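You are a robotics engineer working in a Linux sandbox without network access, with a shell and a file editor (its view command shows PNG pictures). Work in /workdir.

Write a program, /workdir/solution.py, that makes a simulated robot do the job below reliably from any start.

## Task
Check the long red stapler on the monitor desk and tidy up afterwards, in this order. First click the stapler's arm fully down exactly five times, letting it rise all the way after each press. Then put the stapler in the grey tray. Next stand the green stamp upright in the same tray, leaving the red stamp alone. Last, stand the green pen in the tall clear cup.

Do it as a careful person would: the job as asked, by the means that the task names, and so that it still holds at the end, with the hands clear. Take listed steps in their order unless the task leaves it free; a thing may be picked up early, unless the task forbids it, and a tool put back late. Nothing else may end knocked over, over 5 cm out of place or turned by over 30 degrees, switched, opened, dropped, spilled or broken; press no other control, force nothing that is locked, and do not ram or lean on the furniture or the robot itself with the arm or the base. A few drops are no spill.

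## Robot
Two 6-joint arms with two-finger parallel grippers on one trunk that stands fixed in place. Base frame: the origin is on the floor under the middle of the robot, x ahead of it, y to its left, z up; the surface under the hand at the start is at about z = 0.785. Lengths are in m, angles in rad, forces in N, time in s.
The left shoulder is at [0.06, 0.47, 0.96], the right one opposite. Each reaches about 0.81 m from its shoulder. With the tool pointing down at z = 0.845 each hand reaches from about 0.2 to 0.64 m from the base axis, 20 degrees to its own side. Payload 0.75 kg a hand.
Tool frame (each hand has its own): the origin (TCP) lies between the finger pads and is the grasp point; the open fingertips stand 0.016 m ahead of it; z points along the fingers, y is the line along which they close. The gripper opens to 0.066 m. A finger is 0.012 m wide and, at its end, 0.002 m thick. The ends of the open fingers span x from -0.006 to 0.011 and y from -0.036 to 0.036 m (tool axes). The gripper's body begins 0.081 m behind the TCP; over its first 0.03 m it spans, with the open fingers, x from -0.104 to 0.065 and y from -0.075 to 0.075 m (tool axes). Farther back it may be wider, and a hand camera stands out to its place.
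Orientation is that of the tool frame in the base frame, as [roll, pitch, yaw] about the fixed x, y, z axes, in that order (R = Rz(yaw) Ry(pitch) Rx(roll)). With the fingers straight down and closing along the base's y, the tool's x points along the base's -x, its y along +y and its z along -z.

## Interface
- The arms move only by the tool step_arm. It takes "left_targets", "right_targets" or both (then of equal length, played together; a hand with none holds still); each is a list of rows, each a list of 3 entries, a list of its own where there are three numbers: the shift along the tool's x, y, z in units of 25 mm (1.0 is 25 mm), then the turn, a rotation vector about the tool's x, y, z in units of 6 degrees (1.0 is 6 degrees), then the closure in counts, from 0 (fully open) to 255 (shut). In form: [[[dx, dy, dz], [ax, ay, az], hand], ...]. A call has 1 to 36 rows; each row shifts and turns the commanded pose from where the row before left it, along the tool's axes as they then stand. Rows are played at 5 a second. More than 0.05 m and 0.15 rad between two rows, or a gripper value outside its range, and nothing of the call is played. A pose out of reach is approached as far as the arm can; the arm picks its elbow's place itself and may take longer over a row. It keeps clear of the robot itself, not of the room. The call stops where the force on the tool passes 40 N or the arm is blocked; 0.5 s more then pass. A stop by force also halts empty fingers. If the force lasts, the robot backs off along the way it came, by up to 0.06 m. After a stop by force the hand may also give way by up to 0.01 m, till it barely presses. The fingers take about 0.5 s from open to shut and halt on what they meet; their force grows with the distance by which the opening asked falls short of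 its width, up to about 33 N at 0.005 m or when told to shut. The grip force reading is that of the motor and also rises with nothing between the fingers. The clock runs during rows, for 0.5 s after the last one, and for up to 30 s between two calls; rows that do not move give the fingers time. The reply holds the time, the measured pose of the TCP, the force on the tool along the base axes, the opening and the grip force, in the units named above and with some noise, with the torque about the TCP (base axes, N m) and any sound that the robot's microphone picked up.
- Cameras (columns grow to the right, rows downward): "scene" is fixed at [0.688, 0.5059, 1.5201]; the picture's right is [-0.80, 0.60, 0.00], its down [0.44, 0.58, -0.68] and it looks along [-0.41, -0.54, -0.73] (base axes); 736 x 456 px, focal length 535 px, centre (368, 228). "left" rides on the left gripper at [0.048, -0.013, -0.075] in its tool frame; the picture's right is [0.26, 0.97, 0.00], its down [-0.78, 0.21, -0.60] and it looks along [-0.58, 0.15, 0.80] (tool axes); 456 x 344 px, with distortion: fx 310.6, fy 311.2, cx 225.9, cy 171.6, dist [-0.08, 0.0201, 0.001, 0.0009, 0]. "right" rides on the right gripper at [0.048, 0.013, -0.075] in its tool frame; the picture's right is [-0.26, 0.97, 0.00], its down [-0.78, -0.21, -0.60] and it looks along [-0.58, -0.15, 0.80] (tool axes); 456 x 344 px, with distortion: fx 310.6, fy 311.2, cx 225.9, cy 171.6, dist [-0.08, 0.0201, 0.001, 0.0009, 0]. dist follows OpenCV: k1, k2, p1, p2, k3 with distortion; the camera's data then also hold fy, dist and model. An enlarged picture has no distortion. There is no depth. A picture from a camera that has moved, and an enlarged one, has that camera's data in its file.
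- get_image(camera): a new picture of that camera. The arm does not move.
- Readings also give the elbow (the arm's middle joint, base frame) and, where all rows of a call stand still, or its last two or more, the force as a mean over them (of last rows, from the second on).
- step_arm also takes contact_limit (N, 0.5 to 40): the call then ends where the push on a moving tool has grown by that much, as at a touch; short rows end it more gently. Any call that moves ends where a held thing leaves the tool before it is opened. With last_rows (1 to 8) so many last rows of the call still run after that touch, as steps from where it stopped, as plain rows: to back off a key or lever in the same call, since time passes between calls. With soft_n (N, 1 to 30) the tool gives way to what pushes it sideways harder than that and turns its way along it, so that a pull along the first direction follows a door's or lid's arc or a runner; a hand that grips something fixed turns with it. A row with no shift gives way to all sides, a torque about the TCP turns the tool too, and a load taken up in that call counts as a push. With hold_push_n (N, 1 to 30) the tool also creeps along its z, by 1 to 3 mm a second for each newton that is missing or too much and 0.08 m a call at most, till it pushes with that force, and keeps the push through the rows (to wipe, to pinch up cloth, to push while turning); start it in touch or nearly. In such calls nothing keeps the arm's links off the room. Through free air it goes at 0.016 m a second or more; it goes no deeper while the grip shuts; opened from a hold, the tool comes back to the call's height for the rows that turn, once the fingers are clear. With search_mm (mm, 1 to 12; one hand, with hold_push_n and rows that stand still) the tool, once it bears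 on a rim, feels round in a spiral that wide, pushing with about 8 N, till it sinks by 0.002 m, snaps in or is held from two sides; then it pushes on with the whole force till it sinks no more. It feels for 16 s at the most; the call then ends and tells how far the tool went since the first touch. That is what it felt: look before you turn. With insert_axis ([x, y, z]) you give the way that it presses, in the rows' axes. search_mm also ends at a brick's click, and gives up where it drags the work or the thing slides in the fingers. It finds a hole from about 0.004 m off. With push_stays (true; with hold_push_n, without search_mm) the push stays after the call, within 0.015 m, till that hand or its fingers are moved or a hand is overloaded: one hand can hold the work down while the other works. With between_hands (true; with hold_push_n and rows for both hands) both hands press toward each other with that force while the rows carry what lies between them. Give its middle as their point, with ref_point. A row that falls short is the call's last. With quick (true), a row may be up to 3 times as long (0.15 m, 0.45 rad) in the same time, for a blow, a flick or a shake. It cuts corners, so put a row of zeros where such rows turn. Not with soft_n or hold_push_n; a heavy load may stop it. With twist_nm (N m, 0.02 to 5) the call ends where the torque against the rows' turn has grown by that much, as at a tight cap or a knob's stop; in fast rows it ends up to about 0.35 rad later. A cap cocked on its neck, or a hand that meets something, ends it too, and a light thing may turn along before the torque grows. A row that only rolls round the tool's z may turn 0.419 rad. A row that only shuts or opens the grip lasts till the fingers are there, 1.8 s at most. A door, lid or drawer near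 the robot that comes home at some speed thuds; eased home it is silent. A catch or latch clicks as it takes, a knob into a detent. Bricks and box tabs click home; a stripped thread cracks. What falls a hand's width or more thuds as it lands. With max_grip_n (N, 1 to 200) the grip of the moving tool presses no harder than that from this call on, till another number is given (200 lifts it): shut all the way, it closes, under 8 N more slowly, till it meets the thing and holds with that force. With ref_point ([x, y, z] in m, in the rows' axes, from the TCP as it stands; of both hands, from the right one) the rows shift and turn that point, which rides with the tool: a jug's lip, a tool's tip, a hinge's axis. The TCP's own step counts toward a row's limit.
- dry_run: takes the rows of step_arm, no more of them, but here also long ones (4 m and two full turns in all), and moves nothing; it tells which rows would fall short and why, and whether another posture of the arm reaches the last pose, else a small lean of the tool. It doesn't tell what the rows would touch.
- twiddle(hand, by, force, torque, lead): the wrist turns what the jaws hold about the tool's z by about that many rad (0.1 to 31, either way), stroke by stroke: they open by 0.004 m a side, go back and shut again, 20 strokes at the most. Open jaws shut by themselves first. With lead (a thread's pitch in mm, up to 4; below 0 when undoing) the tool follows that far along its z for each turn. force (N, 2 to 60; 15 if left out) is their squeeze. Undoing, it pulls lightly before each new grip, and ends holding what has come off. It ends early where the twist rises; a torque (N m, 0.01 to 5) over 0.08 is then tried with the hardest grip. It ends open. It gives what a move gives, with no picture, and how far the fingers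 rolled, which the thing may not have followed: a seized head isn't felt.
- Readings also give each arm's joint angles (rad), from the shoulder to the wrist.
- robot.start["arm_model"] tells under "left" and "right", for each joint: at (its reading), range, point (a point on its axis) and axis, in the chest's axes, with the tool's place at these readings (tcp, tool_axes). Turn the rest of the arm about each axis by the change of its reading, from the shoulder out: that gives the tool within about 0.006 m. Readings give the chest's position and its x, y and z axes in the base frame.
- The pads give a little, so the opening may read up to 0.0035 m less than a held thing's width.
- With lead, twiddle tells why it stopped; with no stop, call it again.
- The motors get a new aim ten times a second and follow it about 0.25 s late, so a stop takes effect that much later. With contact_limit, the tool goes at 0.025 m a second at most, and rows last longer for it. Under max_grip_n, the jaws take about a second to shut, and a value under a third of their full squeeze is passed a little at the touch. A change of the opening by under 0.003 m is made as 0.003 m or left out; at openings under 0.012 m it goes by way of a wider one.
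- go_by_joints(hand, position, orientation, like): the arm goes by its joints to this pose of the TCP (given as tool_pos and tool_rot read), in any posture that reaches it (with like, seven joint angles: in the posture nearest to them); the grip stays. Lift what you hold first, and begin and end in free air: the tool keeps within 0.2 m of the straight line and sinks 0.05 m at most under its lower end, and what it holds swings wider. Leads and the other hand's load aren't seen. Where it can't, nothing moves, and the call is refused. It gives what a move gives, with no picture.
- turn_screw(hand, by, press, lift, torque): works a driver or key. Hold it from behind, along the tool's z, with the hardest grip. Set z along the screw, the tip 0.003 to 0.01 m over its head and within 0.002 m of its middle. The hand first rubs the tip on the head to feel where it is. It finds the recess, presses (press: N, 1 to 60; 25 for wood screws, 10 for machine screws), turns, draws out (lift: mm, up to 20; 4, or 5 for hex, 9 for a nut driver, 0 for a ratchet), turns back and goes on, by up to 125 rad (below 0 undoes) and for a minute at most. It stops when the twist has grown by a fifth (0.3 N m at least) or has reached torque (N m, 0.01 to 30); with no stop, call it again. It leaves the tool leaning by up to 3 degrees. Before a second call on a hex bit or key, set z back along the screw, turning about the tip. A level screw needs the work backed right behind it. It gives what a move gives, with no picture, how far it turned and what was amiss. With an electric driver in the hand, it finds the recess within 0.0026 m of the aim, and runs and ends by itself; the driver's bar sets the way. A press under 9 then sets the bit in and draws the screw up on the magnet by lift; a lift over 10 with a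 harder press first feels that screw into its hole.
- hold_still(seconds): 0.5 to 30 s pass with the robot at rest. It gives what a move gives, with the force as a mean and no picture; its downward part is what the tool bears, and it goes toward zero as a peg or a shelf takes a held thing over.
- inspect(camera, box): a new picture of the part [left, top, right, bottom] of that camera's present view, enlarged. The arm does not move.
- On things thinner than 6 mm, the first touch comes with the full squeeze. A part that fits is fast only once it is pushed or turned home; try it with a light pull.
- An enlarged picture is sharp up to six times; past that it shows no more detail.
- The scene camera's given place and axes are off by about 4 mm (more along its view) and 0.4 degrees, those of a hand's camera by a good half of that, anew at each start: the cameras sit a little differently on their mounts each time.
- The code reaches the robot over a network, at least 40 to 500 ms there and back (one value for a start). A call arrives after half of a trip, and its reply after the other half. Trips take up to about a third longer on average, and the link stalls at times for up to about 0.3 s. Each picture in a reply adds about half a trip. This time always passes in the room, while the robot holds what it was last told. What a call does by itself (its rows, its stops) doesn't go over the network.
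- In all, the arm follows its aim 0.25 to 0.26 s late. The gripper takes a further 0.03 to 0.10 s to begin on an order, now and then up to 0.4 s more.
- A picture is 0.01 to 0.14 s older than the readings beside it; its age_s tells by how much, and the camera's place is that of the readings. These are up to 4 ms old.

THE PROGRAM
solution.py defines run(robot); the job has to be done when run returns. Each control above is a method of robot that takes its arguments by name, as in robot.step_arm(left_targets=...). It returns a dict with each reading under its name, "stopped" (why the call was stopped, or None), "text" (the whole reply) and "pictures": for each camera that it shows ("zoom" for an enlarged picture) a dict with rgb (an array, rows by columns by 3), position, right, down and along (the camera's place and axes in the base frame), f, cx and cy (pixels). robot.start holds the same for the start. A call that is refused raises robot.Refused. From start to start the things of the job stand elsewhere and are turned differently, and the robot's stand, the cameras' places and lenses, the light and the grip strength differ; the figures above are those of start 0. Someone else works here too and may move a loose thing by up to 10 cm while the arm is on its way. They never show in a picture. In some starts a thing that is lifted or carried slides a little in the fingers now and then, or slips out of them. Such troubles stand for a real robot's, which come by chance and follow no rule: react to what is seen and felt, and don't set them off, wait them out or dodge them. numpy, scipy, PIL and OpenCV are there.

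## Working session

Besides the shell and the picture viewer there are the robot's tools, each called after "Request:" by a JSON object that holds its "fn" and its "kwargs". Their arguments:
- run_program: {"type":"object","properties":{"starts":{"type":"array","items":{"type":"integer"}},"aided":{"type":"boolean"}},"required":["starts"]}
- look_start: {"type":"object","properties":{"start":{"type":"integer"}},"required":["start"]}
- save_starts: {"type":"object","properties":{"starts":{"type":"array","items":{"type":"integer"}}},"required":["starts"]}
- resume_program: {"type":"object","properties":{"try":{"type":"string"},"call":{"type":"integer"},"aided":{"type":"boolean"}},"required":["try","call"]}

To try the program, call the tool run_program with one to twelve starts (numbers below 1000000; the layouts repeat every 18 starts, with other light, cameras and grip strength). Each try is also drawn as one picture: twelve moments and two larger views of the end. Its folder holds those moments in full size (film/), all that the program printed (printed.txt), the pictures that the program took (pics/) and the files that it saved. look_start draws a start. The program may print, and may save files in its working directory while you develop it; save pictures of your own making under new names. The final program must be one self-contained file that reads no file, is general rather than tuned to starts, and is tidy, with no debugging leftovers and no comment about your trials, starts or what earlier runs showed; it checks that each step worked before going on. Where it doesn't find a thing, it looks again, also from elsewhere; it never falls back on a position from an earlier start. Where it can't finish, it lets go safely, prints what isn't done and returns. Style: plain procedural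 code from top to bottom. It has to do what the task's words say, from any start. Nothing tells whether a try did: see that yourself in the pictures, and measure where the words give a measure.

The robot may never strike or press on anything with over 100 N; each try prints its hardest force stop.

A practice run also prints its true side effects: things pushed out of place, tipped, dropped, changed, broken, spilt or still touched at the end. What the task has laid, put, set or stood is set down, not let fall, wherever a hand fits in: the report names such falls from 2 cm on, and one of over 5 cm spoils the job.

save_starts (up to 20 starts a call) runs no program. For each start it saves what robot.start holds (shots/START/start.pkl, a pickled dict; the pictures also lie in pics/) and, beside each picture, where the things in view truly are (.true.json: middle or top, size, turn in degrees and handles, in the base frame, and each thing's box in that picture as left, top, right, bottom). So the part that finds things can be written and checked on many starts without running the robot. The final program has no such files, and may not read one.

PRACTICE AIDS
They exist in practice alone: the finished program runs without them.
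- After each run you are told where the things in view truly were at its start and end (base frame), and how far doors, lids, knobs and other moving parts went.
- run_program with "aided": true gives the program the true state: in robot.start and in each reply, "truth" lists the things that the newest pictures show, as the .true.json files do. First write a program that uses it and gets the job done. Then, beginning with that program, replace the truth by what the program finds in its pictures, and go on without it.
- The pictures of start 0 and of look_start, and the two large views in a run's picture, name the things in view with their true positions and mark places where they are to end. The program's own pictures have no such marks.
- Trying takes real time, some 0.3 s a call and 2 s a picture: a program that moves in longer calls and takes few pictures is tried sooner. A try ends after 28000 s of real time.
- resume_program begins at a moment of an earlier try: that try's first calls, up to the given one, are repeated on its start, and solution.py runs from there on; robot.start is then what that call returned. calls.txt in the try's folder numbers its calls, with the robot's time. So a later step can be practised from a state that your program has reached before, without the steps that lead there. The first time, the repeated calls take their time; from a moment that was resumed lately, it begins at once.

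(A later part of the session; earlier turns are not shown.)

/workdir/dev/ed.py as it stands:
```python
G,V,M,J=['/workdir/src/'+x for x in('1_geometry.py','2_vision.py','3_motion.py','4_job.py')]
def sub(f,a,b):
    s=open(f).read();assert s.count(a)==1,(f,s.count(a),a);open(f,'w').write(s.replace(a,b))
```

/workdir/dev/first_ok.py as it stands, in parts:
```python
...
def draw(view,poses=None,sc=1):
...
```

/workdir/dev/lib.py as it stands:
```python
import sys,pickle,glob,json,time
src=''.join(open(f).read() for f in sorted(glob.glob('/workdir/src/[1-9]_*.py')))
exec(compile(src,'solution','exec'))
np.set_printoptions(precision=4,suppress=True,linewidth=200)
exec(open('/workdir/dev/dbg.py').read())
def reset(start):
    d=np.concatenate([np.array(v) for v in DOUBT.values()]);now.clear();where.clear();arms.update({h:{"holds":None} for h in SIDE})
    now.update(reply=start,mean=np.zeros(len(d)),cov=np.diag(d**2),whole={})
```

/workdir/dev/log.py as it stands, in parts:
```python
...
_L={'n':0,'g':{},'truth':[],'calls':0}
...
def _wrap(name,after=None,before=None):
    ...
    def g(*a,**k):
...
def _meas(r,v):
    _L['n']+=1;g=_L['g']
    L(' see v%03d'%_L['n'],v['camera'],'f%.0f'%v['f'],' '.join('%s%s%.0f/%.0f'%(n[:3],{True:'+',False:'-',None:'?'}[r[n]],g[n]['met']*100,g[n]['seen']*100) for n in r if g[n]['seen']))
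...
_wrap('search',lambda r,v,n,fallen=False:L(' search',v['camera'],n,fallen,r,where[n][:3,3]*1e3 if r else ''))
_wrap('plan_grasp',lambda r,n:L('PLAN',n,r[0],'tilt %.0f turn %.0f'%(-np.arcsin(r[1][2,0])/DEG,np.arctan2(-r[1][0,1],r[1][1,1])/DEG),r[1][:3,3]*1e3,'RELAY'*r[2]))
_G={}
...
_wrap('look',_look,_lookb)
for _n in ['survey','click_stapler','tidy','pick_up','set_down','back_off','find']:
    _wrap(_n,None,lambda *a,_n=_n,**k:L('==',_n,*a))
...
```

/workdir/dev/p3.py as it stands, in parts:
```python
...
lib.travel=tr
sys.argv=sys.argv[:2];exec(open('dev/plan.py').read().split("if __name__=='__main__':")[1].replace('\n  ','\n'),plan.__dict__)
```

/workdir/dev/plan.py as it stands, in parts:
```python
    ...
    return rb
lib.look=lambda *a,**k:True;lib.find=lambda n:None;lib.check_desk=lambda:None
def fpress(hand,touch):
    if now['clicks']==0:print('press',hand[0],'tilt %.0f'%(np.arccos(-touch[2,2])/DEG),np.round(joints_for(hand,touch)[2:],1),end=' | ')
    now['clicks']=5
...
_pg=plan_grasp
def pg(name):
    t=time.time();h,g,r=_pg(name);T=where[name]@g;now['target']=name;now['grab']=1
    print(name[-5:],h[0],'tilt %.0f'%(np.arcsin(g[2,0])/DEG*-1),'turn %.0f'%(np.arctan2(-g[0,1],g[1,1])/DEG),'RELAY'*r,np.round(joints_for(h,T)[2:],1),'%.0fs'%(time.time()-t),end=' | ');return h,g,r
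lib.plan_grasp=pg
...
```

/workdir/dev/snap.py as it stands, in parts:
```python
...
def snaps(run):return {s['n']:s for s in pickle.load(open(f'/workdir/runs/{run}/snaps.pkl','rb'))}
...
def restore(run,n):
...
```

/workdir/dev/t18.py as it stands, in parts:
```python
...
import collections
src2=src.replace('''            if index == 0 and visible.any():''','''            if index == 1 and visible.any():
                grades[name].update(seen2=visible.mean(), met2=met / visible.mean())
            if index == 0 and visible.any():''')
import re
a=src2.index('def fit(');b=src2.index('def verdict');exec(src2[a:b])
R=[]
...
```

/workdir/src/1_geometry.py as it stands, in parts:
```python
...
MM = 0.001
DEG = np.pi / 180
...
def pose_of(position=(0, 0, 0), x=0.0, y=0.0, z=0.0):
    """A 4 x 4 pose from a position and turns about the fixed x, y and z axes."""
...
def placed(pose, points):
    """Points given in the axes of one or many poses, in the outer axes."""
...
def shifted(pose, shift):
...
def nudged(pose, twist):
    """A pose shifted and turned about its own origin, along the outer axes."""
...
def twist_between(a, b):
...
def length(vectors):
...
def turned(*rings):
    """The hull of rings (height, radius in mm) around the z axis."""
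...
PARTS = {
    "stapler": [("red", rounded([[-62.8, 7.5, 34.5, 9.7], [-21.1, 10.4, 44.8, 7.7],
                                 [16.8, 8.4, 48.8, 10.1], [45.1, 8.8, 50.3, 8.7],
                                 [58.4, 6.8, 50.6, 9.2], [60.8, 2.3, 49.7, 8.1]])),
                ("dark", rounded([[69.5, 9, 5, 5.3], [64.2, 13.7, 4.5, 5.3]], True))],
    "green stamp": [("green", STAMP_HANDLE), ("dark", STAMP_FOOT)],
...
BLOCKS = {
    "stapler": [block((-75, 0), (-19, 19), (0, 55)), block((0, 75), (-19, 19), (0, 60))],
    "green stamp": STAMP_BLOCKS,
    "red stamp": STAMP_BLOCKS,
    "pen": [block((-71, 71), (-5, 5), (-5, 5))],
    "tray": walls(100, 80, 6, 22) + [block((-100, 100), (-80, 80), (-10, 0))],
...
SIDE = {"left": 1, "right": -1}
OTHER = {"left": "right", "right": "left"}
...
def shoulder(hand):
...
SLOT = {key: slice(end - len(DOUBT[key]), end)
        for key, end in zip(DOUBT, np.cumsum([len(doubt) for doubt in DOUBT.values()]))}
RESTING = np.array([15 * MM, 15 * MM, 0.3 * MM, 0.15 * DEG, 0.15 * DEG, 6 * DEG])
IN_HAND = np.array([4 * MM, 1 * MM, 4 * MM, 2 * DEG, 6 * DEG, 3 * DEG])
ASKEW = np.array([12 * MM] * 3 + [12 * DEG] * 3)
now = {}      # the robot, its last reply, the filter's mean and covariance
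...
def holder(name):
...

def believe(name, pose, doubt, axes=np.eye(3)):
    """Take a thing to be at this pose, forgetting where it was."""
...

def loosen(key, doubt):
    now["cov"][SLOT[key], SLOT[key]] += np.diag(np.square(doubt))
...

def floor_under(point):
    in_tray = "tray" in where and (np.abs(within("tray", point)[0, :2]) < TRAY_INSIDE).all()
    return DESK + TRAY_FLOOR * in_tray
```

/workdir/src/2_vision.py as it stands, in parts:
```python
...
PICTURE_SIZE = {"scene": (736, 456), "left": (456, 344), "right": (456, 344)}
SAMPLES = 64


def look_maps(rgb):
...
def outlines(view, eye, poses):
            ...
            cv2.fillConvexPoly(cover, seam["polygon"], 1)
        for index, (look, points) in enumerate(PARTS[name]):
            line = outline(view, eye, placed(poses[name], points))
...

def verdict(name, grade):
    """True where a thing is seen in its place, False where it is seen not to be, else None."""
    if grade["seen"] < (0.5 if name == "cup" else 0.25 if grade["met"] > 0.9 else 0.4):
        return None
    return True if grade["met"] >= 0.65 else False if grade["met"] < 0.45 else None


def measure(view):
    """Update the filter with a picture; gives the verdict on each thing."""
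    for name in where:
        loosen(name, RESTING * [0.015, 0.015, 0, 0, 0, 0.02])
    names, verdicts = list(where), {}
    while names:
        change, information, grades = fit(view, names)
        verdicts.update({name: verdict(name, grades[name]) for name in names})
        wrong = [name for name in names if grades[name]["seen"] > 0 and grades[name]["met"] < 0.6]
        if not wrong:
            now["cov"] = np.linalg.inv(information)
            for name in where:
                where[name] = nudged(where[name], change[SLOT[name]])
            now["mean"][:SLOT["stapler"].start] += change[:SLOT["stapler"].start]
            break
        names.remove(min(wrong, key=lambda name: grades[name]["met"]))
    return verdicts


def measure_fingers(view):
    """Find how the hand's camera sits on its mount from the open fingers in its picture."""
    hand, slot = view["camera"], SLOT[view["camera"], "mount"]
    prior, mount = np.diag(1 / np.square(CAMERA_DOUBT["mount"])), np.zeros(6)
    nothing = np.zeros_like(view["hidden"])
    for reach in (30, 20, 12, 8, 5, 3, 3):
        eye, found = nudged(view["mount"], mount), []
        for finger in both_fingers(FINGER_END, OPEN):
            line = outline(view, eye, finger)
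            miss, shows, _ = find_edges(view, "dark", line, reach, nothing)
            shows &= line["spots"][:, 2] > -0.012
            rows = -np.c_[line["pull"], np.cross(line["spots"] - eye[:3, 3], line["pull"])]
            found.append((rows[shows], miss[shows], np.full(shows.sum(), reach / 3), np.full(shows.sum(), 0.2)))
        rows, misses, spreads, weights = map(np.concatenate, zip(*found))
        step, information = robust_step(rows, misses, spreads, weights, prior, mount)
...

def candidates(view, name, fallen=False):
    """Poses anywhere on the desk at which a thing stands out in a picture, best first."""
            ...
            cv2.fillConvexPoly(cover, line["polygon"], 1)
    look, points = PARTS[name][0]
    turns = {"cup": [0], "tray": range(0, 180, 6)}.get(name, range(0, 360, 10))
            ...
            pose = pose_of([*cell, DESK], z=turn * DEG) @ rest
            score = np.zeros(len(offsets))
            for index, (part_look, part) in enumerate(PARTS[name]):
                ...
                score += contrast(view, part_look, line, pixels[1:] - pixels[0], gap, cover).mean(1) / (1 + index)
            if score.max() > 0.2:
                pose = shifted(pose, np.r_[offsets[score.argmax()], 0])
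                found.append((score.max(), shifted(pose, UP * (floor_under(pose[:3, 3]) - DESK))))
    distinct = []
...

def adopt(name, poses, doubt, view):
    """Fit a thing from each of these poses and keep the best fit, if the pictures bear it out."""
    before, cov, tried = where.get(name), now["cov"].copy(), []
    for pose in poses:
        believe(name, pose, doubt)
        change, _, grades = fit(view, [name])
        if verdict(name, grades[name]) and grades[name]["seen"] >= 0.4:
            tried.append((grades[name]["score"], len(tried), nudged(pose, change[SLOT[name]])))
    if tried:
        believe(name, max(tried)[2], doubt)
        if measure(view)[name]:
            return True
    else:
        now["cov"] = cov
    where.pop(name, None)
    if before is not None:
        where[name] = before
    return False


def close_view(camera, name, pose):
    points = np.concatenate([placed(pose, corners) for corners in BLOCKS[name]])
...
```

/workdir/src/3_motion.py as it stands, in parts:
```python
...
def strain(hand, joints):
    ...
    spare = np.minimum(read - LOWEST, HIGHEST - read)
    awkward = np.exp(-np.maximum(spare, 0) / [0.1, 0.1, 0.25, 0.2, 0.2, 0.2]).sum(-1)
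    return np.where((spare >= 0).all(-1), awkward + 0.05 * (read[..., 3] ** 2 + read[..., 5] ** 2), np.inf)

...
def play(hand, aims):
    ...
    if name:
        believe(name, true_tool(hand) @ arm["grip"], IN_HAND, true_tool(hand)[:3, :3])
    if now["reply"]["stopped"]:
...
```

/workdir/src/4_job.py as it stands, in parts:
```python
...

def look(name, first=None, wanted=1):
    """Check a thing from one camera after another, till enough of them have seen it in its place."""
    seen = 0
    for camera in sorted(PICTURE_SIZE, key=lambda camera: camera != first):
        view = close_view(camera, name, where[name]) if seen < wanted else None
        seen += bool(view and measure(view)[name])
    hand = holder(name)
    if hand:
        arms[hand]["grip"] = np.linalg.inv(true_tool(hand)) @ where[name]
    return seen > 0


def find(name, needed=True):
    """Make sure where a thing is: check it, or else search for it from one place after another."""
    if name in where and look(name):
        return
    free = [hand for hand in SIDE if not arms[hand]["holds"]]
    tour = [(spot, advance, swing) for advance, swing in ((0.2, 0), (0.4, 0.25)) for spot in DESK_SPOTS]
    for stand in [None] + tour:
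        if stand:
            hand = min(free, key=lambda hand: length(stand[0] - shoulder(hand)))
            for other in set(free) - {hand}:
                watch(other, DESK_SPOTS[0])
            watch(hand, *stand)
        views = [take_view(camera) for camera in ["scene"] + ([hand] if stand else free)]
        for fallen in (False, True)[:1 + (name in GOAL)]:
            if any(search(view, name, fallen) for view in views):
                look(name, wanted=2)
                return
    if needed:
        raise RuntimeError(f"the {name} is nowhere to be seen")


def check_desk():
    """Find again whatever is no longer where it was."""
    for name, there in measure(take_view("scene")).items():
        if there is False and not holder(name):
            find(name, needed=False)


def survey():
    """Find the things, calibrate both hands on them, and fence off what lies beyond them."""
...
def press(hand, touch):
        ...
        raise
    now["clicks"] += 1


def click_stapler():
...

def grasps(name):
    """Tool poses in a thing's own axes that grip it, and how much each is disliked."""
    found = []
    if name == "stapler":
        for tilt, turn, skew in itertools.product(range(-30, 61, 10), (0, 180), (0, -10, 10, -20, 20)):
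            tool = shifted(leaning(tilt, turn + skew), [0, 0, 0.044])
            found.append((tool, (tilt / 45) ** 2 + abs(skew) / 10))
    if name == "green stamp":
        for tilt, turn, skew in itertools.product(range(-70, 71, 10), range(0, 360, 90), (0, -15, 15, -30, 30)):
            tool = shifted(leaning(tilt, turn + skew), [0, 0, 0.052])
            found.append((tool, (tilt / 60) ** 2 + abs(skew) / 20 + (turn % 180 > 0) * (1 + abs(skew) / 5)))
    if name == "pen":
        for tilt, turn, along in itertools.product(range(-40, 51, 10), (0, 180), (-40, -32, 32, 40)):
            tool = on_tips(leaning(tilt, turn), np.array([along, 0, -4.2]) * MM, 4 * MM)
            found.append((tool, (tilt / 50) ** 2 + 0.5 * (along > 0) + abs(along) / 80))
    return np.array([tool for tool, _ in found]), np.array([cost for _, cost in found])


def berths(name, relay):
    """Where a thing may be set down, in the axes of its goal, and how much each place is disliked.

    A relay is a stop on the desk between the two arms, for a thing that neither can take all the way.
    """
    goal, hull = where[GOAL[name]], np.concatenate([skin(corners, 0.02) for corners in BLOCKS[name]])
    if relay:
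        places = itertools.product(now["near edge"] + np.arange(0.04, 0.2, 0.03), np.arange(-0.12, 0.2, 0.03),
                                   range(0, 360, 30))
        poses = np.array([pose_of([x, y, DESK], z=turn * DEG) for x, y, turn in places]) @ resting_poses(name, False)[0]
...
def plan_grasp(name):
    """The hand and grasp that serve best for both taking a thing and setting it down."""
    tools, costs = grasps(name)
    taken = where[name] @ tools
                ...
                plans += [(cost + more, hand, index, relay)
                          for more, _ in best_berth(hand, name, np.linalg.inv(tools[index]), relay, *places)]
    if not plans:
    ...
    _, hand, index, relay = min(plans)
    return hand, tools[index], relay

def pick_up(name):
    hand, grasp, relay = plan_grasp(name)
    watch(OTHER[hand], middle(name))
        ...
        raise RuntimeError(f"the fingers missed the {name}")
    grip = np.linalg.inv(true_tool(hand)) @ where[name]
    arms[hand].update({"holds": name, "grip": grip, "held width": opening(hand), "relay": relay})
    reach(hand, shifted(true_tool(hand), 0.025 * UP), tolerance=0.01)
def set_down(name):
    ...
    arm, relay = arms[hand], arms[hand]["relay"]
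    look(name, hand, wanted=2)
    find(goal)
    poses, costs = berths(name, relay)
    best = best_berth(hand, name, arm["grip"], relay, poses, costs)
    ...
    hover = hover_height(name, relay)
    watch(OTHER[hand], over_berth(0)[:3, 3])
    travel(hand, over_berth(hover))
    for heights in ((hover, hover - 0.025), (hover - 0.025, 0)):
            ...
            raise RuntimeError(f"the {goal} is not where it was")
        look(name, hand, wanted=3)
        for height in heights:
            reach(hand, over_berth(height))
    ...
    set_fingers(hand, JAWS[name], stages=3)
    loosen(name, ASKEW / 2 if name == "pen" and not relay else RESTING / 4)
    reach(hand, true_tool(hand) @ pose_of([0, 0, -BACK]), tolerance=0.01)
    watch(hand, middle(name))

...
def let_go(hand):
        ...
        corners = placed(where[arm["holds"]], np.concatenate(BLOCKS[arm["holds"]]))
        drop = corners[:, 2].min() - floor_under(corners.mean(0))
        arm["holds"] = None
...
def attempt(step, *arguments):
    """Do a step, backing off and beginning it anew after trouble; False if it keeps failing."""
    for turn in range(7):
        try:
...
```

```bash
cd /workdir; python3 - <<'E'
import sys;sys.path.append('dev')
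from ed import *
def cut(f,a,b,new):
    s=open(f).read();i=s.index(a);j=s.index(b,i);open(f,'w').write(s[:i]+new+s[j:])
cut(G,'def believe','def loosen','''def believe(name, pose, doubt, frame=None):
    """Take a thing to be at this pose, forgetting where it was; the doubt may be about another frame."""
    slot, spread = SLOT[name], np.diag(doubt)
    if frame is not None:
        spread = np.kron(np.eye(2), frame[:3, :3]) @ spread
        spread[:3] += np.cross(spread[3:], pose[:3, 3] - frame[:3, 3], axis=0)
    where[name] = pose
    now["cov"][slot, :] = now["cov"][:, slot] = 0
    now["cov"][slot, slot] = spread @ spread.T


''')
sub(M,'IN_HAND, true_tool(hand)[:3, :3])','IN_HAND, true_tool(hand))')
sub(G,'def floor_under(point):\n    in_tray = "tray" in where and','def floor_under(name, point):\n    in_tray = name != "tray" and "tray" in where and')
sub(V,'floor_under(pose[:3, 3])','floor_under(name, pose[:3, 3])')
sub(J,'floor_under(pose[:3, 3])','floor_under(name, pose[:3, 3])')
sub(J,'floor_under(corners.mean(0))','floor_under(arm["holds"], corners.mean(0))')
sub(M,'''    awkward = np.exp(-np.maximum(spare, 0) / [0.1, 0.1, 0.25, 0.2, 0.2, 0.2]).sum(-1)
''','''    awkward = np.exp(-np.maximum(spare, 0) / [0.1, 0.1, 0.25, 0.2, 0.2, 0.2]) @ [1, 1, 2.5, 1, 1, 1]
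''')
# grading
sub(V,'''            if index == 0 and visible.any():
                grades[name].update(seen=visible.mean(), met=met / visible.mean())
''','''            if index == 0 and visible.any():
                grades[name].update(seen=visible.mean(), met=met / visible.mean() / BARE.get(name, 1))
            elif visible.mean() > 0.4 and met < 0.12 * visible.mean():
                grades[name]["met"] /= 2
''')
sub(V,'SAMPLES = 64\n','SAMPLES = 64\nBARE = {"pen": 0.8}    # the share of the outline that clip and button leave free\n')
cut(V,'def adopt','def close_view','''def adopt(name, poses, doubt, view):
    """Fit a thing from each of these poses and keep the best fit, if the picture bears it out."""
    before, cov, tried = where.get(name), now["cov"].copy(), []
    for pose in poses:
        believe(name, pose, doubt)
        change, _, grades = fit(view, [name])
        tried.append((grades[name], nudged(pose, change[SLOT[name]])))
    grade, pose = max(tried, key=lambda pair: pair[0]["score"])
    if grade["seen"] >= 0.4 and verdict(name, grade):
        believe(name, pose, doubt)
        if measure(view)[name]:
            return True
    else:
        now["cov"] = cov
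    del where[name]
    if before is not None:
        where[name] = before
    return False


''')
cut(V,'def candidates','    look, points','''def cover_of(view, eye, name):
    """A mask of what hides a thing's possible places or could be mistaken for it."""
    cover = view["hidden"].copy()
    for other, _, _, line, _ in outlines(view, eye, where):
        if other not in (name, "tray", "cup") or (other, name) == ("tray", "cup"):
            cv2.fillConvexPoly(cover, line["polygon"], 1)
    return cover


def standing_out(view, eye, cover, name, pose, shifts):
    """How clearly a thing shows at a pose, for each of these shifts in pixels."""
    score = np.zeros(len(shifts))
    for index, (look, points) in enumerate(PARTS[name]):
        line = outline(view, eye, placed(pose, points))
        if line is None or (index and score.max() < 0.2):
            break
        gap = max(1.5, (5 if name == "tray" else 3) * MM * line["scale"])
        score += contrast(view, look, line, shifts, gap, cover).mean(1) / (1 + index)
    return score


def candidates(view, name, fallen=False):
    """Poses anywhere on the desk at which a thing stands out in a picture, best first."""
    eye = camera_pose(view, now["mean"])
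    cover = cover_of(view, eye, name)
''')
cut(V,'            score = np.zeros(len(offsets))','            if score.max() > 0.2:','            score = standing_out(view, eye, cover, name, pose, pixels[1:] - pixels[0])\n')
sub(V,'def close_view','''def measure_grip(name, views):
    """Find how a held thing sits between the fingers, where it may have slid and turned."""
    hand = holder(name)
    tool, slides = true_tool(hand), np.array(list(itertools.product(range(-4, 5), range(-2, 4), range(-5, 6))))
    poses = [tool @ pose_of([4 * MM * x, 0, 4 * MM * z], y=5 * DEG * turn) @ arms[hand]["grip"] for x, z, turn in slides]
    scores = -0.015 * length(slides)
    for view in views:
        eye = camera_pose(view, now["mean"])
        cover = cover_of(view, eye, name)
        scores += [standing_out(view, eye, cover, name, pose, np.zeros((1, 2)))[0] for pose in poses]
    believe(name, poses[scores.argmax()], IN_HAND, tool)
    verdicts = [measure(view)[name] for view in views]
    if True in verdicts or False not in verdicts:
        arms[hand]["grip"] = np.linalg.inv(true_tool(hand)) @ where[name]
    return True in verdicts


def close_view''')
E
cat > dev/t21.py <<'E'
from snap import *
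rng=np.random.default_rng(int(sys.argv[1]))
for r in sys.argv[2:]:
    S=snaps(r);groups={}
    for n,s in S.items():
        held=[a['holds'] for a in s['arms'].values() if a['holds']]
        if held and s['view']['f']!=0:groups.setdefault((held[0],s['reply']['clock']),[]).append(n)
    for (name,_),ns in groups.items():
        v=restore(r,ns[0]);h=holder(name);own=[n for n in ns if S[n]['view']['camera']==h]
        if not own:continue
        ns=[n for n in ns if n>=own[0]][:3];views=[restore(r,n) for n in ns]
        restore(r,ns[0]);g0=arms[h]['grip'].copy();t=time.time();ok=measure_grip(name,views);ref=arms[h]['grip'].copy();t=time.time()-t
        def d(a,b):
            tw=twist_between(a,b);P=np.concatenate(BLOCKS[name]);return '%.0f/%.0f'%(length(placed(a,P)-placed(b,P)).max()*1e3,length(tw[3:])/DEG)
        out=[]
        for k in range(3):
            restore(r,ns[0]);arms[h]['grip']=pose_of(rng.uniform(-1,1,3)*[.011,0,.005],y=rng.uniform(-17,17)*DEG)@ref
            o=measure_grip(name,views);out.append(d(ref,arms[h]['grip'])+'!'*(not o))
        print(r[-1],ns[0],name[:3],''.join(v['camera'][0] for v in views),'%.1fs'%t,d(g0,ref)+'!'*(not ok),'|',*out,end=' ;; ')
    print()
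E
(python3 dev/t21.py 0 007_start1 007_start8 > /tmp/1 & python3 dev/t21.py 1 007_start5 007_start6 > /tmp/2; wait); cat /tmp/1 /tmp/2
```

```text
1 31 sta lss 1.2s 2/1 | 0/0 0/0 0/0 ;; 1 34 sta lsr 0.9s 1/1 | 0/0 0/0 0/0 ;; 1 37 sta lsr 1.0s 1/0 | 0/0 0/0 0/0 ;; 1 46 sta rss 0.9s 3/1 | 1/0 1/0 1/0 ;; 1 50 sta rsl 0.9s 12/7 | 1/0 1/1 1/0 ;; 1 54 sta rsl 1.1s 3/1 | 3/1 2/1 1/1 ;; 1 67 gre lsr 0.8s 3/4 | 2/3 1/1 4/6 ;; 1 72 gre lsr 1.1s 13/15 | 29/30 0/0 4/4 ;; 1 76 gre lsr 0.9s 1/1 | 12/15 15/18 11/14 ;; 1 90 pen lsr 0.8s 3/1 | 12/7 3/1 3/1 ;; 1 99 pen lsr 1.0s 4/2 | 0/0 0/0 0/0 ;; 1 103 pen lsr 1.1s 1/0 | 0/0 0/0 0/0 ;; 
8 31 sta rss 1.1s 1/0 | 0/0 0/0 0/0 ;; 8 36 sta rsl 1.0s 46/25 | 4/2 16/6 4/1 ;; 8 40 sta rsl 1.1s 16/9 | 0/0 1/0 1/0 ;; 8 52 gre rsl 0.9s 1/0 | 0/0 12/12 0/0 ;; 8 57 gre rsl 1.1s 1/0 | 0/0 0/0 0/0 ;; 8 61 gre rsl 1.1s 1/1 | 0/0 0/0 0/0 ;; 8 72 pen lsr 0.8s 4/1 | 2/1 1/0 0/0 ;; 8 77 pen lrl 0.7s 10/7! | 1/0! 35/17 77/36 ;; 8 83 pen lrl 0.9s 3/2! | 3/2! 4/2! 3/2! ;; 
5 31 sta rss 1.3s 2/1 | 0/0 1/0 1/0 ;; 5 35 sta rsl 0.9s 4/1 | 0/0 0/0 0/0 ;; 5 39 sta rsl 0.9s 1/1 | 1/1 1/1 0/0 ;; 5 50 gre rsl 0.9s 2/0 | 0/0 0/0 0/0 ;; 5 55 gre rsl 0.9s 0/0 | 0/0 0/0 0/0 ;; 5 59 gre rsl 1.0s 1/1 | 1/1 1/1 2/1 ;; 5 74 pen lsr 0.8s 3/1 | 1/1 0/0 1/1 ;; 5 79 pen lsr 0.9s 2/1 | 0/0 1/1 0/0 ;; 5 83 pen lsr 1.1s 1/0 | 0/0 0/0 0/0 ;; 
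6 31 sta rss 1.0s 3/1 | 1/0 1/0 0/0 ;; 6 35 sta rsl 0.9s 6/2 | 1/1 1/1 1/1 ;; 6 39 sta rsl 0.9s 1/1 | 1/1 1/1 1/1 ;; 6 50 gre rss 1.0s 4/2 | 1/0 1/0 1/0 ;; 6 54 gre rsl 1.1s 1/1 | 0/0 0/0 0/0 ;; 6 58 gre rsl 1.0s 0/0 | 0/0 0/0 0/0 ;; 6 69 pen lsr 0.8s 2/0 | 1/0 1/0 2/1 ;; 6 74 pen lsr 0.9s 1/1 | 0/0 0/0 1/0 ;; 6 78 pen lsr 0.9s 1/0 | 0/0 0/0 0/0 ;; 
```

```bash
cd /workdir; cat > dev/t22.py <<'E'
from snap import *
rows=[]
for a in sys.argv[1:]:
    r,n=a.split(':');n=int(n);r=r if '_' in r else '007_start'+r
    views=[restore(r,k) for k in (n,n+1,n+2)];restore(r,n);name=[x['holds'] for x in arms.values() if x['holds']][0]
    h=holder(name);g0=arms[h]['grip'];ok=measure_grip(name,views);print(a,ok,np.round(twist_between(g0,arms[h]['grip'])*[1e3,1e3,1e3,57,57,57]))
    rows.append(np.hstack([cv2.resize((255*(draw(v,{name:where[name]})/255.)**.7).astype(np.uint8),(456,300)) for v in views]))
if len(rows)%2:rows.append(rows[0]*0)
cv2.imwrite('/tmp/a.png',cv2.resize(np.vstack([np.hstack(rows[i:i+2]) for i in range(0,len(rows),2)]),None,fx=.72,fy=.72,interpolation=cv2.INTER_AREA)[:,:,::-1])
E
python3 dev/t22.py 8:36 8:40 1:72 1:76 8:77 8:83
```

```text
8:36 True [21. -0.  8.  0. 24.  0.]
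8:40 True [ 9.  1. -3. -1.  9. -2.]
1:72 True [  8.  -0. -10.   0.  15.   0.]
1:76 True [-1. -0.  1.  0. -1. -0.]
8:77 False [ 1.  1.  1. -0.  7. -2.]
8:83 False [ 1.  1. -0. -0.  2. -1.]
```

View /tmp/a.png

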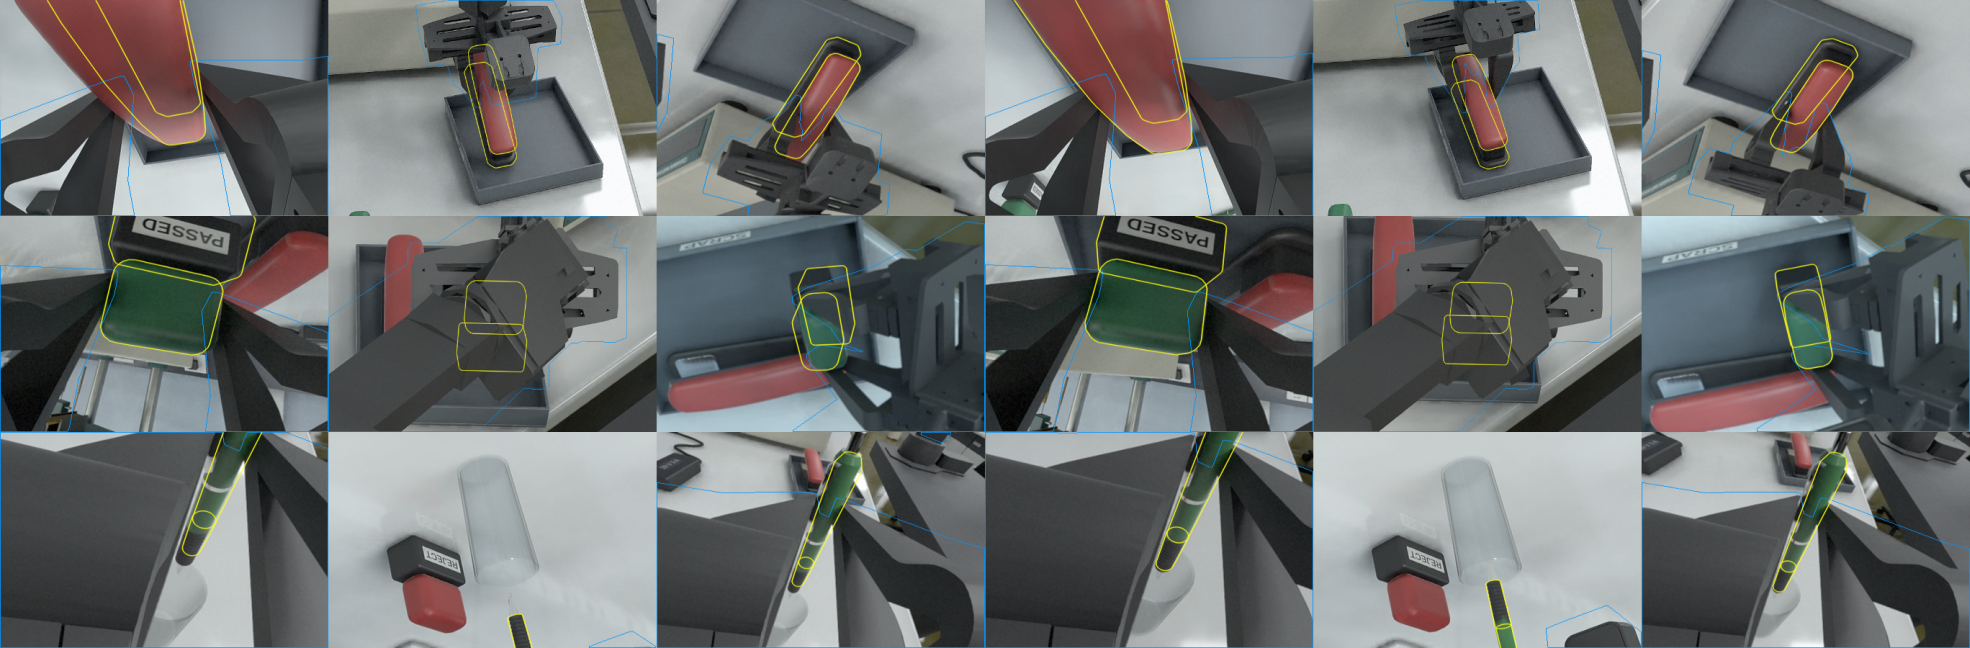

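```bash
cd /workdir; cat > dev/t23.py <<'E'
from snap import *
for a in sys.argv[1:]:
    r,n=a.split(':');n=int(n);r=r if '_' in r else '007_start'+r
    views=[restore(r,k) for k in (n,n+1,n+2)];restore(r,n);name=[x['holds'] for x in arms.values() if x['holds']][0]
    hand=holder(name);tool, slides = true_tool(hand), np.array(list(itertools.product(range(-4, 5), range(-2, 4), range(-5, 6))))
    poses = [tool @ pose_of([4 * MM * x, 0, 4 * MM * z], y=5 * DEG * turn) @ arms[hand]["grip"] for x, z, turn in slides]
    S=[]
    for view in views:
        eye = camera_pose(view, now["mean"]);cover = cover_of(view, eye, name)
        S.append([standing_out(view, eye, cover, name, pose, np.zeros((1, 2)))[0] for pose in poses])
    S=np.array(S);o=np.argmin(length(slides));b=np.argmax(S.sum(0)-.015*length(slides));print(a,name,'old',S[:,o].round(2),'best',slides[b],S[:,b].round(2),end=' fitted: ')
    for k in(o,b):
        restore(r,n);believe(name,poses[k],IN_HAND,tool)
        for v in views:measure(v)
        print([round(float(fit(v,[name])[2][name]['score']),2) for v in views],np.round(twist_between(poses[o],where[name])*[1e3,1e3,1e3,57,57,57])[[0,2,4]] if 0 else '%.0f'%(length(twist_between(poses[o],where[name])[3:])/DEG),end=' ')
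    print()
E
python3 dev/t23.py 8:36 8:40 1:50 1:67 1:72 1:76 8:52 6:35 6:50 1:90; python3 - <<'E'
import sys;sys.path.append('dev')
from snap import *
v=restore('007_start1',74);m=v['maps'];cv2.imwrite('/tmp/a.png',np.hstack([v['rgb'][:,:,::-1]]+[cv2.cvtColor(np.clip(x,0,255).astype(np.uint8),8) for x in(m['green']*200,m['light']*150)]));print(v['rgb'][230,215],v['rgb'][100,100],v['rgb'][10,200])
E
```

```text
8:36 stapler old [0.06 0.13 0.01] best [1 3 4] [0.33 0.65 0.63] fitted: [0.09, 0.47, 0.52] 23 [0.12, 0.56, 0.52] 25 
8:40 stapler old [0.1  0.57 0.55] best [0 0 1] [0.39 0.54 0.65] fitted: [0.38, 0.58, 0.5] 9 [0.38, 0.56, 0.5] 9 
1:50 stapler old [0.34 0.39 0.45] best [-2  0  1] [0.37 0.53 0.6 ] fitted: [0.33, 0.45, 0.48] 6 [0.33, 0.45, 0.47] 7 
1:67 green stamp old [0.82 0.   0.  ] best [0 1 2] [0.91 0.   0.  ] fitted: [0.95, 0.0, 0.72] 1 [0.95, 0.0, 0.7] 4 
1:72 green stamp old [0.55 0.   0.08] best [0 0 3] [0.63 0.   0.1 ] fitted: [0.61, 0.0, 0.16] 1 [0.67, 0.0, -0.3] 15 
1:76 green stamp old [0.64 0.   0.14] best [0 1 0] [0.69 0.   0.16] fitted: [0.62, 0.0, 0.16] 1 [0.62, 0.0, 0.16] 1 
8:52 green stamp old [0.79 0.09 0.  ] best [0 1 0] [0.9  0.18 0.  ] fitted: [0.83, 0.59, 0.42] 0 [0.83, 0.58, 0.42] 0 
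6:35 stapler old [0.28 0.09 0.34] best [0 2 0] [0.37 0.15 0.82] fitted: [0.36, 0.14, 0.75] 2 [0.36, 0.14, 0.75] 2 
6:50 green stamp old [0.63 0.61 0.39] best [0 0 0] [0.63 0.61 0.39] fitted: [0.48, 1.0, 0.58] 2 [0.48, 1.0, 0.58] 2 
1:90 pen old [0.46 0.31 0.  ] best [0 1 1] [0.5  0.49 0.  ] fitted: [0.19, 0.19, 0.06] 1 [0.14, 0.14, 0.09] 1 
[33 60 49] [54 71 82] [57 74 81]
```

View /tmp/a.png

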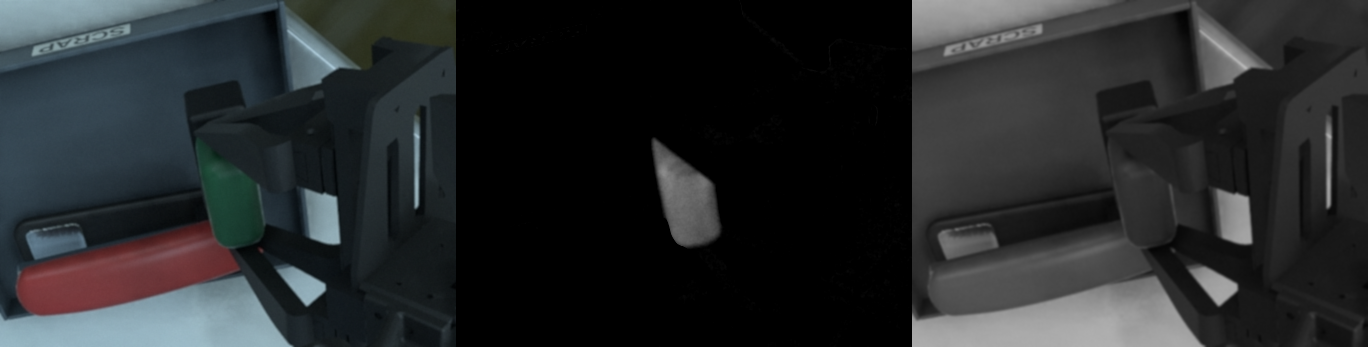

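```bash
cd /workdir; cat >> dev/ed.py <<'E'
def cut(f,a,b,new):
    s=open(f).read();i=s.index(a);j=s.index(b,i);open(f,'w').write(s[:i]+new+s[j:])
E
python3 - <<'E'
import sys;sys.path.append('dev')
from ed import *
cut(V,'def cover_of','    look, points = PARTS[name][0]','''def candidates(view, name, fallen=False):
    """Poses anywhere on the desk at which a thing stands out in a picture, best first."""
    eye = camera_pose(view, now["mean"])
    cover = view["hidden"].copy()
    for other, _, _, line, _ in outlines(view, eye, where):
        if other not in (name, "tray", "cup") or (other, name) == ("tray", "cup"):
            cv2.fillConvexPoly(cover, line["polygon"], 1)
''')
sub(V,'            score = standing_out(view, eye, cover, name, pose, pixels[1:] - pixels[0])\n','''            score = np.zeros(len(offsets))
            for index, (part_look, part) in enumerate(PARTS[name]):
                line = outline(view, eye, placed(pose, part))
                if line is None or (index and score.max() < 0.25):
                    break
                gap = max(1.5, (5 if name == "tray" else 3) * MM * scale)
                score += contrast(view, part_look, line, pixels[1:] - pixels[0], gap, cover).mean(1) / (1 + index)
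''')
cut(V,'def verdict','def measure_fingers','''def verdict(name, grade):
    """True where a thing is seen in its place, False where it is seen not to be, else None."""
    if grade["seen"] < (0.5 if name == "cup" else 0.25 if grade["met"] > 0.9 else 0.4):
        return None
    return True if grade["met"] >= 0.65 else False if grade["met"] < 0.45 else None


def measure(view):
    """Update the filter with the things that fit a picture; gives each thing's grade."""
    for name in where:
        loosen(name, RESTING * [0.015, 0.015, 0, 0, 0, 0.02])
    names, grades = list(where), {}
    while names:
        change, information, latest = fit(view, names)
        grades.update(latest)
        wrong = [name for name in names if grades[name]["seen"] > 0 and grades[name]["met"] < 0.6]
        if not wrong:
            now["cov"] = np.linalg.inv(information)
            for name in where:
                where[name] = nudged(where[name], change[SLOT[name]])
            now["mean"][:SLOT["stapler"].start] += change[:SLOT["stapler"].start]
            break
        names.remove(min(wrong, key=lambda name: grades[name]["met"]))
    return grades


def measure_grip(name, views):
    """Find how a held thing sits between the fingers, where it may have slid and turned."""
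    hand, tried = holder(name), []
    for turn in (0, 0, 20, -20):
        tool = true_tool(hand)
        start = tried[0][1] if len(tried) == 1 else pose_of(y=turn * DEG) @ arms[hand]["grip"]
        believe(name, tool @ start, IN_HAND, tool)
        grades = [measure(view)[name] for view in views]
        grip = np.linalg.inv(true_tool(hand)) @ where[name]
        tried.append((sum(grade["score"] for grade in grades) - 0.25 * bool(turn), grip))
        settled = length(twist_between(start, grip)[3:]) < 4 * DEG
        if settled and all(grade["met"] >= 0.6 or grade["seen"] < 0.25 for grade in grades):
            break
    arms[hand]["grip"] = max(tried, key=lambda pair: pair[0])[1]
    believe(name, true_tool(hand) @ arms[hand]["grip"], IN_HAND, true_tool(hand))


''')
cut(V,'def measure_grip(name, views):\n    """Find how a held thing sits between the fingers, where it may have slid and turned."""\n    hand = holder','def close_view','')
sub(V,'        if measure(view)[name]:','        if verdict(name, measure(view)[name]):')
cut(J,'def look(','def survey','''def look(name, first=None, wanted=1):
    """Check a thing from one camera after another, till enough of them have seen it in its place.

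    Furniture may hide it from the scene camera, so only the hands' cameras can speak against it.
    """
    votes = 0
    for camera in sorted(PICTURE_SIZE, key=lambda camera: camera != first):
        view = close_view(camera, name, where[name]) if votes < wanted else None
        there = verdict(name, measure(view)[name]) if view else None
        votes += (there is True) - (there is False and camera in SIDE)
    return votes > 0


def check_grip(name):
    cameras = sorted(PICTURE_SIZE, key=lambda camera: camera != holder(name))
    views = [close_view(camera, name, where[name]) for camera in cameras]
    measure_grip(name, [view for view in views if view])


def find(name, needed=True):
    """Make sure where a thing is: check it, or else search for it from one place after another."""
    free, last = [hand for hand in SIDE if not arms[hand]["holds"]], where.get(name)
    if last is not None:
        if look(name):
            return
        for hand in free:
            watch(hand, middle(name))
        loosen(name, RESTING / 4)
        if look(name):
            return
    tour = [(spot, advance, swing) for advance, swing in ((0.2, 0), (0.4, 0.25)) for spot in DESK_SPOTS]
    for stand in [None] + tour:
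        cameras = free
        if stand:
            cameras = [min(free, key=lambda hand: length(stand[0] - shoulder(hand)))]
            for hand in set(free) - set(cameras):
                watch(hand, DESK_SPOTS[0])
            watch(cameras[0], *stand)
        views = [take_view(camera) for camera in ["scene"] + cameras]
        for fallen, view in itertools.product((False, True)[:1 + (name in GOAL)], views):
            if search(view, name, fallen) and look(name, wanted=3):
                return
    where.pop(name, None)
    if last is not None:
        believe(name, last, RESTING)
    if needed:
        raise RuntimeError(f"the {name} is nowhere to be seen")


def check_desk():
    """Find again whatever is no longer where it was."""
    for name, grade in measure(take_view("scene")).items():
        if verdict(name, grade) is False and not holder(name):
            find(name, needed=False)


''')
sub(J,'''    now["clicks"] += 1
''','''    now["clicks"] += 1
    loosen("stapler", RESTING / 6)
''')
cut(J,'def grasps','def berths','''def grasps(name):
    """Tool poses in a thing's own axes that grip it, as taken and as held, and how much each is disliked.

    Fingers that close askew turn the thing until it lies flat between them.
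    """
    found = []
    if name == "stapler":
        for tilt, turn, skew in itertools.product(range(-30, 61, 10), (0, 180), (0, -10, 10, -20, 20)):
            tool = shifted(leaning(tilt, turn), [0, 0, 0.044])
            found.append((tool, skew, (tilt / 45) ** 2 + abs(skew) / 10))
    if name == "green stamp":
        for tilt, turn, skew in itertools.product(range(-70, 71, 10), range(0, 360, 90), (0, -15, 15, -30, 30)):
            tool = shifted(leaning(tilt, turn), [0, 0, 0.052])
            found.append((tool, skew, (tilt / 60) ** 2 + abs(skew) / 20 + (turn % 180 > 0) * (1 + abs(skew) / 5)))
    if name == "pen":
        # The rubber grip gives a better hold than the end with the clip.
        for tilt, turn, along in itertools.product(range(-40, 51, 10), (0, 180), (-40, -32, 32, 40)):
            tool = on_tips(leaning(tilt, turn), np.array([along, 0, -4.2]) * MM, 4 * MM)
            found.append((tool, 0, (tilt / 50) ** 2 + 3 * (along < 0) + abs(along) / 80))
    held, skews, costs = map(np.array, zip(*found))
    return np.array([pose_of(z=skew * DEG) for skew in skews]) @ held, held, costs


''')
sub(J,'    tools, costs = grasps(name)','    tools, held, costs = grasps(name)')
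sub(J,'np.linalg.inv(tools[index]), relay','np.linalg.inv(held[index]), relay')
sub(J,'    return hand, tools[index], relay','    return hand, tools[index], held[index], relay')
sub(J,'    hand, grasp, relay = plan_grasp(name)','    hand, grasp, held, relay = plan_grasp(name)')
sub(J,'grip = np.linalg.inv(true_tool(hand)) @ where[name]\n    arms[hand].update','grip = np.linalg.inv(true_tool(hand)) @ where[name] @ grasp @ np.linalg.inv(held)\n    arms[hand].update')
sub(J,'''    look(name, hand, wanted=2)
    find(goal)
''','''    check_grip(name)
    if not relay:
        watch(OTHER[hand], middle(goal))
        find(goal)
''')
sub(J,'''    watch(OTHER[hand], over_berth(0)[:3, 3])
''','''    if relay:
        watch(OTHER[hand], over_berth(0)[:3, 3])
''')
sub(J,'        look(name, hand, wanted=3)\n','        check_grip(name)\n')
sub(J,'''    loosen(name, ASKEW / 2 if name == "pen" and not relay else RESTING / 4)
''','''    loosen(name, ASKEW / 2 if name == "pen" and not relay else RESTING / 4)
    loosen(goal, RESTING / 6)
''')
sub(J,'for turn in range(7):','for turn in range(8):')
L='dev/log.py'
sub(L,"_L['n']+=1;g=_L['g']","_L['n']+=1;g=r;r={n:verdict(n,g[n]) for n in g}")
sub(L,"'RELAY'*r[2]","'RELAY'*r[3]")
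sub(L,"for _n in ['survey'","_wrap('measure_grip',lambda r,n,v:L(' look',n,True,'moved',*[x for x in twist_between(_G['g'],arms[holder(n)]['grip']).reshape(2,3)*[[1e3],[57.3]]],'TCP in thing',np.linalg.inv(arms[holder(n)]['grip'])[:3,3]*1e3,'held'),lambda n,v:_G.update(g=arms[holder(n)]['grip']))\nfor _n in ['survey'")
sub('dev/plan.py','h,g,r=_pg(name)','h,g,hl,r=_pg(name)')
sub('dev/plan.py','return h,g,r','return h,g,hl,r')
sub('dev/plan.py','lib.find=lambda n:None;','lib.find=lambda n:None;lib.check_grip=lambda n:None;')
sub('dev/plan.py',"'RELAY'*r,","'@%.0f'%(g[0,3]*1e3)*(name=='pen'),'RELAY'*r,")
sub('dev/plan.py',"np.round(joints_for(h,T)[2:],1),'%.0fs'%(time.time()-t),","'q3 %.1f'%joints_for(h,T)[2],")
sub('dev/plan.py',"np.round(joints_for(hand,touch)[2:],1)","'q3 %.1f'%joints_for(hand,touch)[2]")
E
grep -n "def measure_grip" src/2_vision.py; (python3 dev/t21.py 0 007_start1 007_start8 > /tmp/1 & python3 dev/t21.py 1 007_start5 007_start6 > /tmp/2; wait); cat /tmp/1 /tmp/2 | tr -d '!'
```

```text
254:def measure_grip(name, views):
1 31 sta lss 0.3s 2/1 | 0/0 0/0 1/1 ;; 1 34 sta lsr 0.2s 1/1 | 0/0 0/0 1/0 ;; 1 37 sta lsr 0.2s 1/0 | 0/0 0/0 0/0 ;; 1 46 sta rss 0.1s 3/1 | 1/0 0/0 1/0 ;; 1 50 sta rsl 0.3s 12/7 | 1/0 1/1 1/0 ;; 1 54 sta rsl 0.1s 1/1 | 1/1 1/1 1/1 ;; 1 67 gre lsr 0.1s 2/1 | 0/0 1/1 1/1 ;; 1 72 gre lsr 0.2s 2/1 | 5/6 1/1 1/1 ;; 1 76 gre lsr 0.2s 1/1 | 3/3 2/2 1/1 ;; 1 90 pen lsr 0.1s 1/1 | 14/5 5/0 9/3 ;; 1 99 pen lsr 0.2s 4/2 | 1/0 0/0 1/1 ;; 1 103 pen lsr 0.2s 1/0 | 1/0 1/0 0/0 ;; 
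8 31 sta rss 0.5s 1/0 | 0/0 0/0 0/0 ;; 8 36 sta rsl 0.7s 48/31 | 1/0 1/1 1/1 ;; 8 40 sta rsl 0.3s 16/9 | 8/3 1/0 1/0 ;; 8 52 gre rsl 0.1s 1/0 | 0/0 1/0 0/0 ;; 8 57 gre rsl 0.4s 1/0 | 0/0 0/0 0/0 ;; 8 61 gre rsl 0.1s 1/1 | 1/0 0/0 0/0 ;; 8 72 pen lsr 0.1s 3/2 | 3/1 4/2 3/1 ;; 8 77 pen lrl 0.1s 2/1 | 4/3 4/2 10/7 ;; 8 83 pen lrl 0.2s 2/1 | 4/2 2/1 4/3 ;; 
5 31 sta rss 0.5s 2/1 | 1/1 1/0 0/0 ;; 5 35 sta rsl 0.1s 4/1 | 0/0 0/0 0/0 ;; 5 39 sta rsl 0.2s 1/1 | 1/1 1/1 1/1 ;; 5 50 gre rsl 0.1s 1/0 | 2/1 0/0 4/1 ;; 5 55 gre rsl 0.3s 1/0 | 4/4 4/3 0/0 ;; 5 59 gre rsl 0.2s 1/1 | 7/6 6/6 0/0 ;; 5 74 pen lsr 0.1s 3/1 | 4/2 2/1 3/1 ;; 5 79 pen lsr 0.2s 2/1 | 2/1 1/0 0/0 ;; 5 83 pen lsr 0.4s 1/0 | 1/0 0/0 1/0 ;; 
6 31 sta rss 0.3s 2/1 | 1/0 0/0 0/0 ;; 6 35 sta rsl 0.1s 5/2 | 1/1 1/1 1/1 ;; 6 39 sta rsl 0.2s 1/1 | 1/1 1/1 1/1 ;; 6 50 gre rss 0.7s 4/2 | 2/1 1/0 1/0 ;; 6 54 gre rsl 0.3s 1/1 | 1/0 1/0 1/0 ;; 6 58 gre rsl 0.3s 1/0 | 1/1 0/0 1/0 ;; 6 69 pen lsr 0.1s 2/0 | 6/3 5/1 2/1 ;; 6 74 pen lsr 0.1s 1/1 | 2/1 5/2 0/0 ;; 6 78 pen lsr 0.2s 1/0 | 9/3 8/2 0/0 ;; 
```

```bash
cd /workdir; (python3 dev/plan.py 0 1 2 3 4 5 6 7 8 > /tmp/3 2>/dev/null & python3 dev/plan.py 9 10 11 12 13 14 15 16 17 > /tmp/4 2>/dev/null; wait); cat /tmp/3 /tmp/4 | sed 's/tilt /t/g; s/ turn /\//g; s/  */ /g'
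```

```text
0 press l t15 q3 1.1 | apler r t-30/180 q3 0.9 | stamp l t40/90 q3 0.8 | pen l t10/-0 @-30 q3 1.8 | 80 806 17s
1 press l t0 q3 1.2 | apler l t10/180 RELAY q3 1.3 | apler r t0/180 q3 1.0 | stamp l t50/90 q3 1.0 | pen l t20/180 @32 q3 1.9 | 99 940 19s
2 press r t20 q3 1.2 | apler r t-30/180 q3 1.4 | stamp r t-40/-90 q3 0.7 | pen l t10/180 @30 q3 2.0 | 81 840 17s
3 press r t0 q3 1.4 | apler r t0/180 q3 1.3 | stamp r t-30/-90 q3 0.9 | pen l t10/180 @30 q3 1.8 | 82 768 14s
4 press l t10 q3 1.2 | apler r t-20/180 q3 1.2 | stamp r t60/150 q3 1.3 | pen l t10/180 @30 q3 2.1 | 84 902 22s
5 press l t0 q3 1.3 | apler r t-10/-0 q3 1.1 | stamp r t-30/-90 q3 0.9 | pen l t10/180 @30 q3 2.0 | 79 769 15s
6 press r t10 q3 1.2 | apler r t-20/-0 q3 1.1 | stamp r t-50/-90 q3 0.9 | pen l t10/180 @30 q3 2.0 | 81 836 16s
7 press l t0 q3 1.1 | apler r t-30/-0 q3 1.0 | stamp l t40/90 q3 0.8 | pen l t10/-0 @42 q3 1.9 | 81 803 15s
8 press l t0 q3 1.1 | apler r t-10/180 q3 0.9 | stamp r t-40/-90 q3 0.7 | pen l t10/180 @30 q3 2.0 | 82 879 19s
9 press r t0 q3 1.3 | apler r t-20/-0 q3 1.4 | stamp r t-40/-90 q3 0.7 | pen l t10/180 @30 q3 2.1 | 81 804 19s
10 press r t0 q3 1.1 | apler r t0/-0 q3 1.3 | stamp r t-40/-90 q3 0.7 | pen l t10/180 @30 q3 1.3 | 80 760 15s
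11 press r t0 q3 1.1 | apler r t10/180 q3 1.2 | stamp r t-30/-90 q3 0.9 | pen l t-20/-0 @46 q3 1.5 | 81 749 14s
12 press l t20 q3 1.1 | apler l t10/-0 RELAY q3 1.2 | apler r t0/-0 q3 1.2 | stamp r t-40/-90 q3 0.7 | pen l t10/180 @30 q3 2.1 | 102 982 24s
13 press l t25 q3 1.3 | apler l t20/-0 RELAY q3 1.2 | apler r t-10/-0 q3 1.2 | stamp r t50/90 q3 0.9 | pen l t10/180 @30 q3 2.0 | 97 941 16s
14 press r t15 q3 1.2 | apler r t20/180 q3 0.9 | stamp l t60/30 RELAY q3 1.1 | stamp r t10/180 q3 1.2 | pen l t-10/-0 @37 q3 1.3 | 99 897 16s
15 press r t20 q3 1.1 | apler r t30/-170 q3 0.9 | stamp r t-30/-90 q3 0.9 | pen l t10/-0 @42 q3 1.9 | 81 852 15s
16 press r t20 q3 1.0 | apler r t-30/-0 q3 0.7 | stamp r t60/150 q3 0.8 | pen l t-10/-0 @37 q3 1.1 | 81 846 17s
17 press r t25 q3 1.1 | apler l t10/-0 RELAY q3 0.8 | apler r t10/180 q3 1.2 | stamp r t-40/-90 q3 0.7 | pen l t10/180 @30 q3 1.7 | 98 877 15s
```

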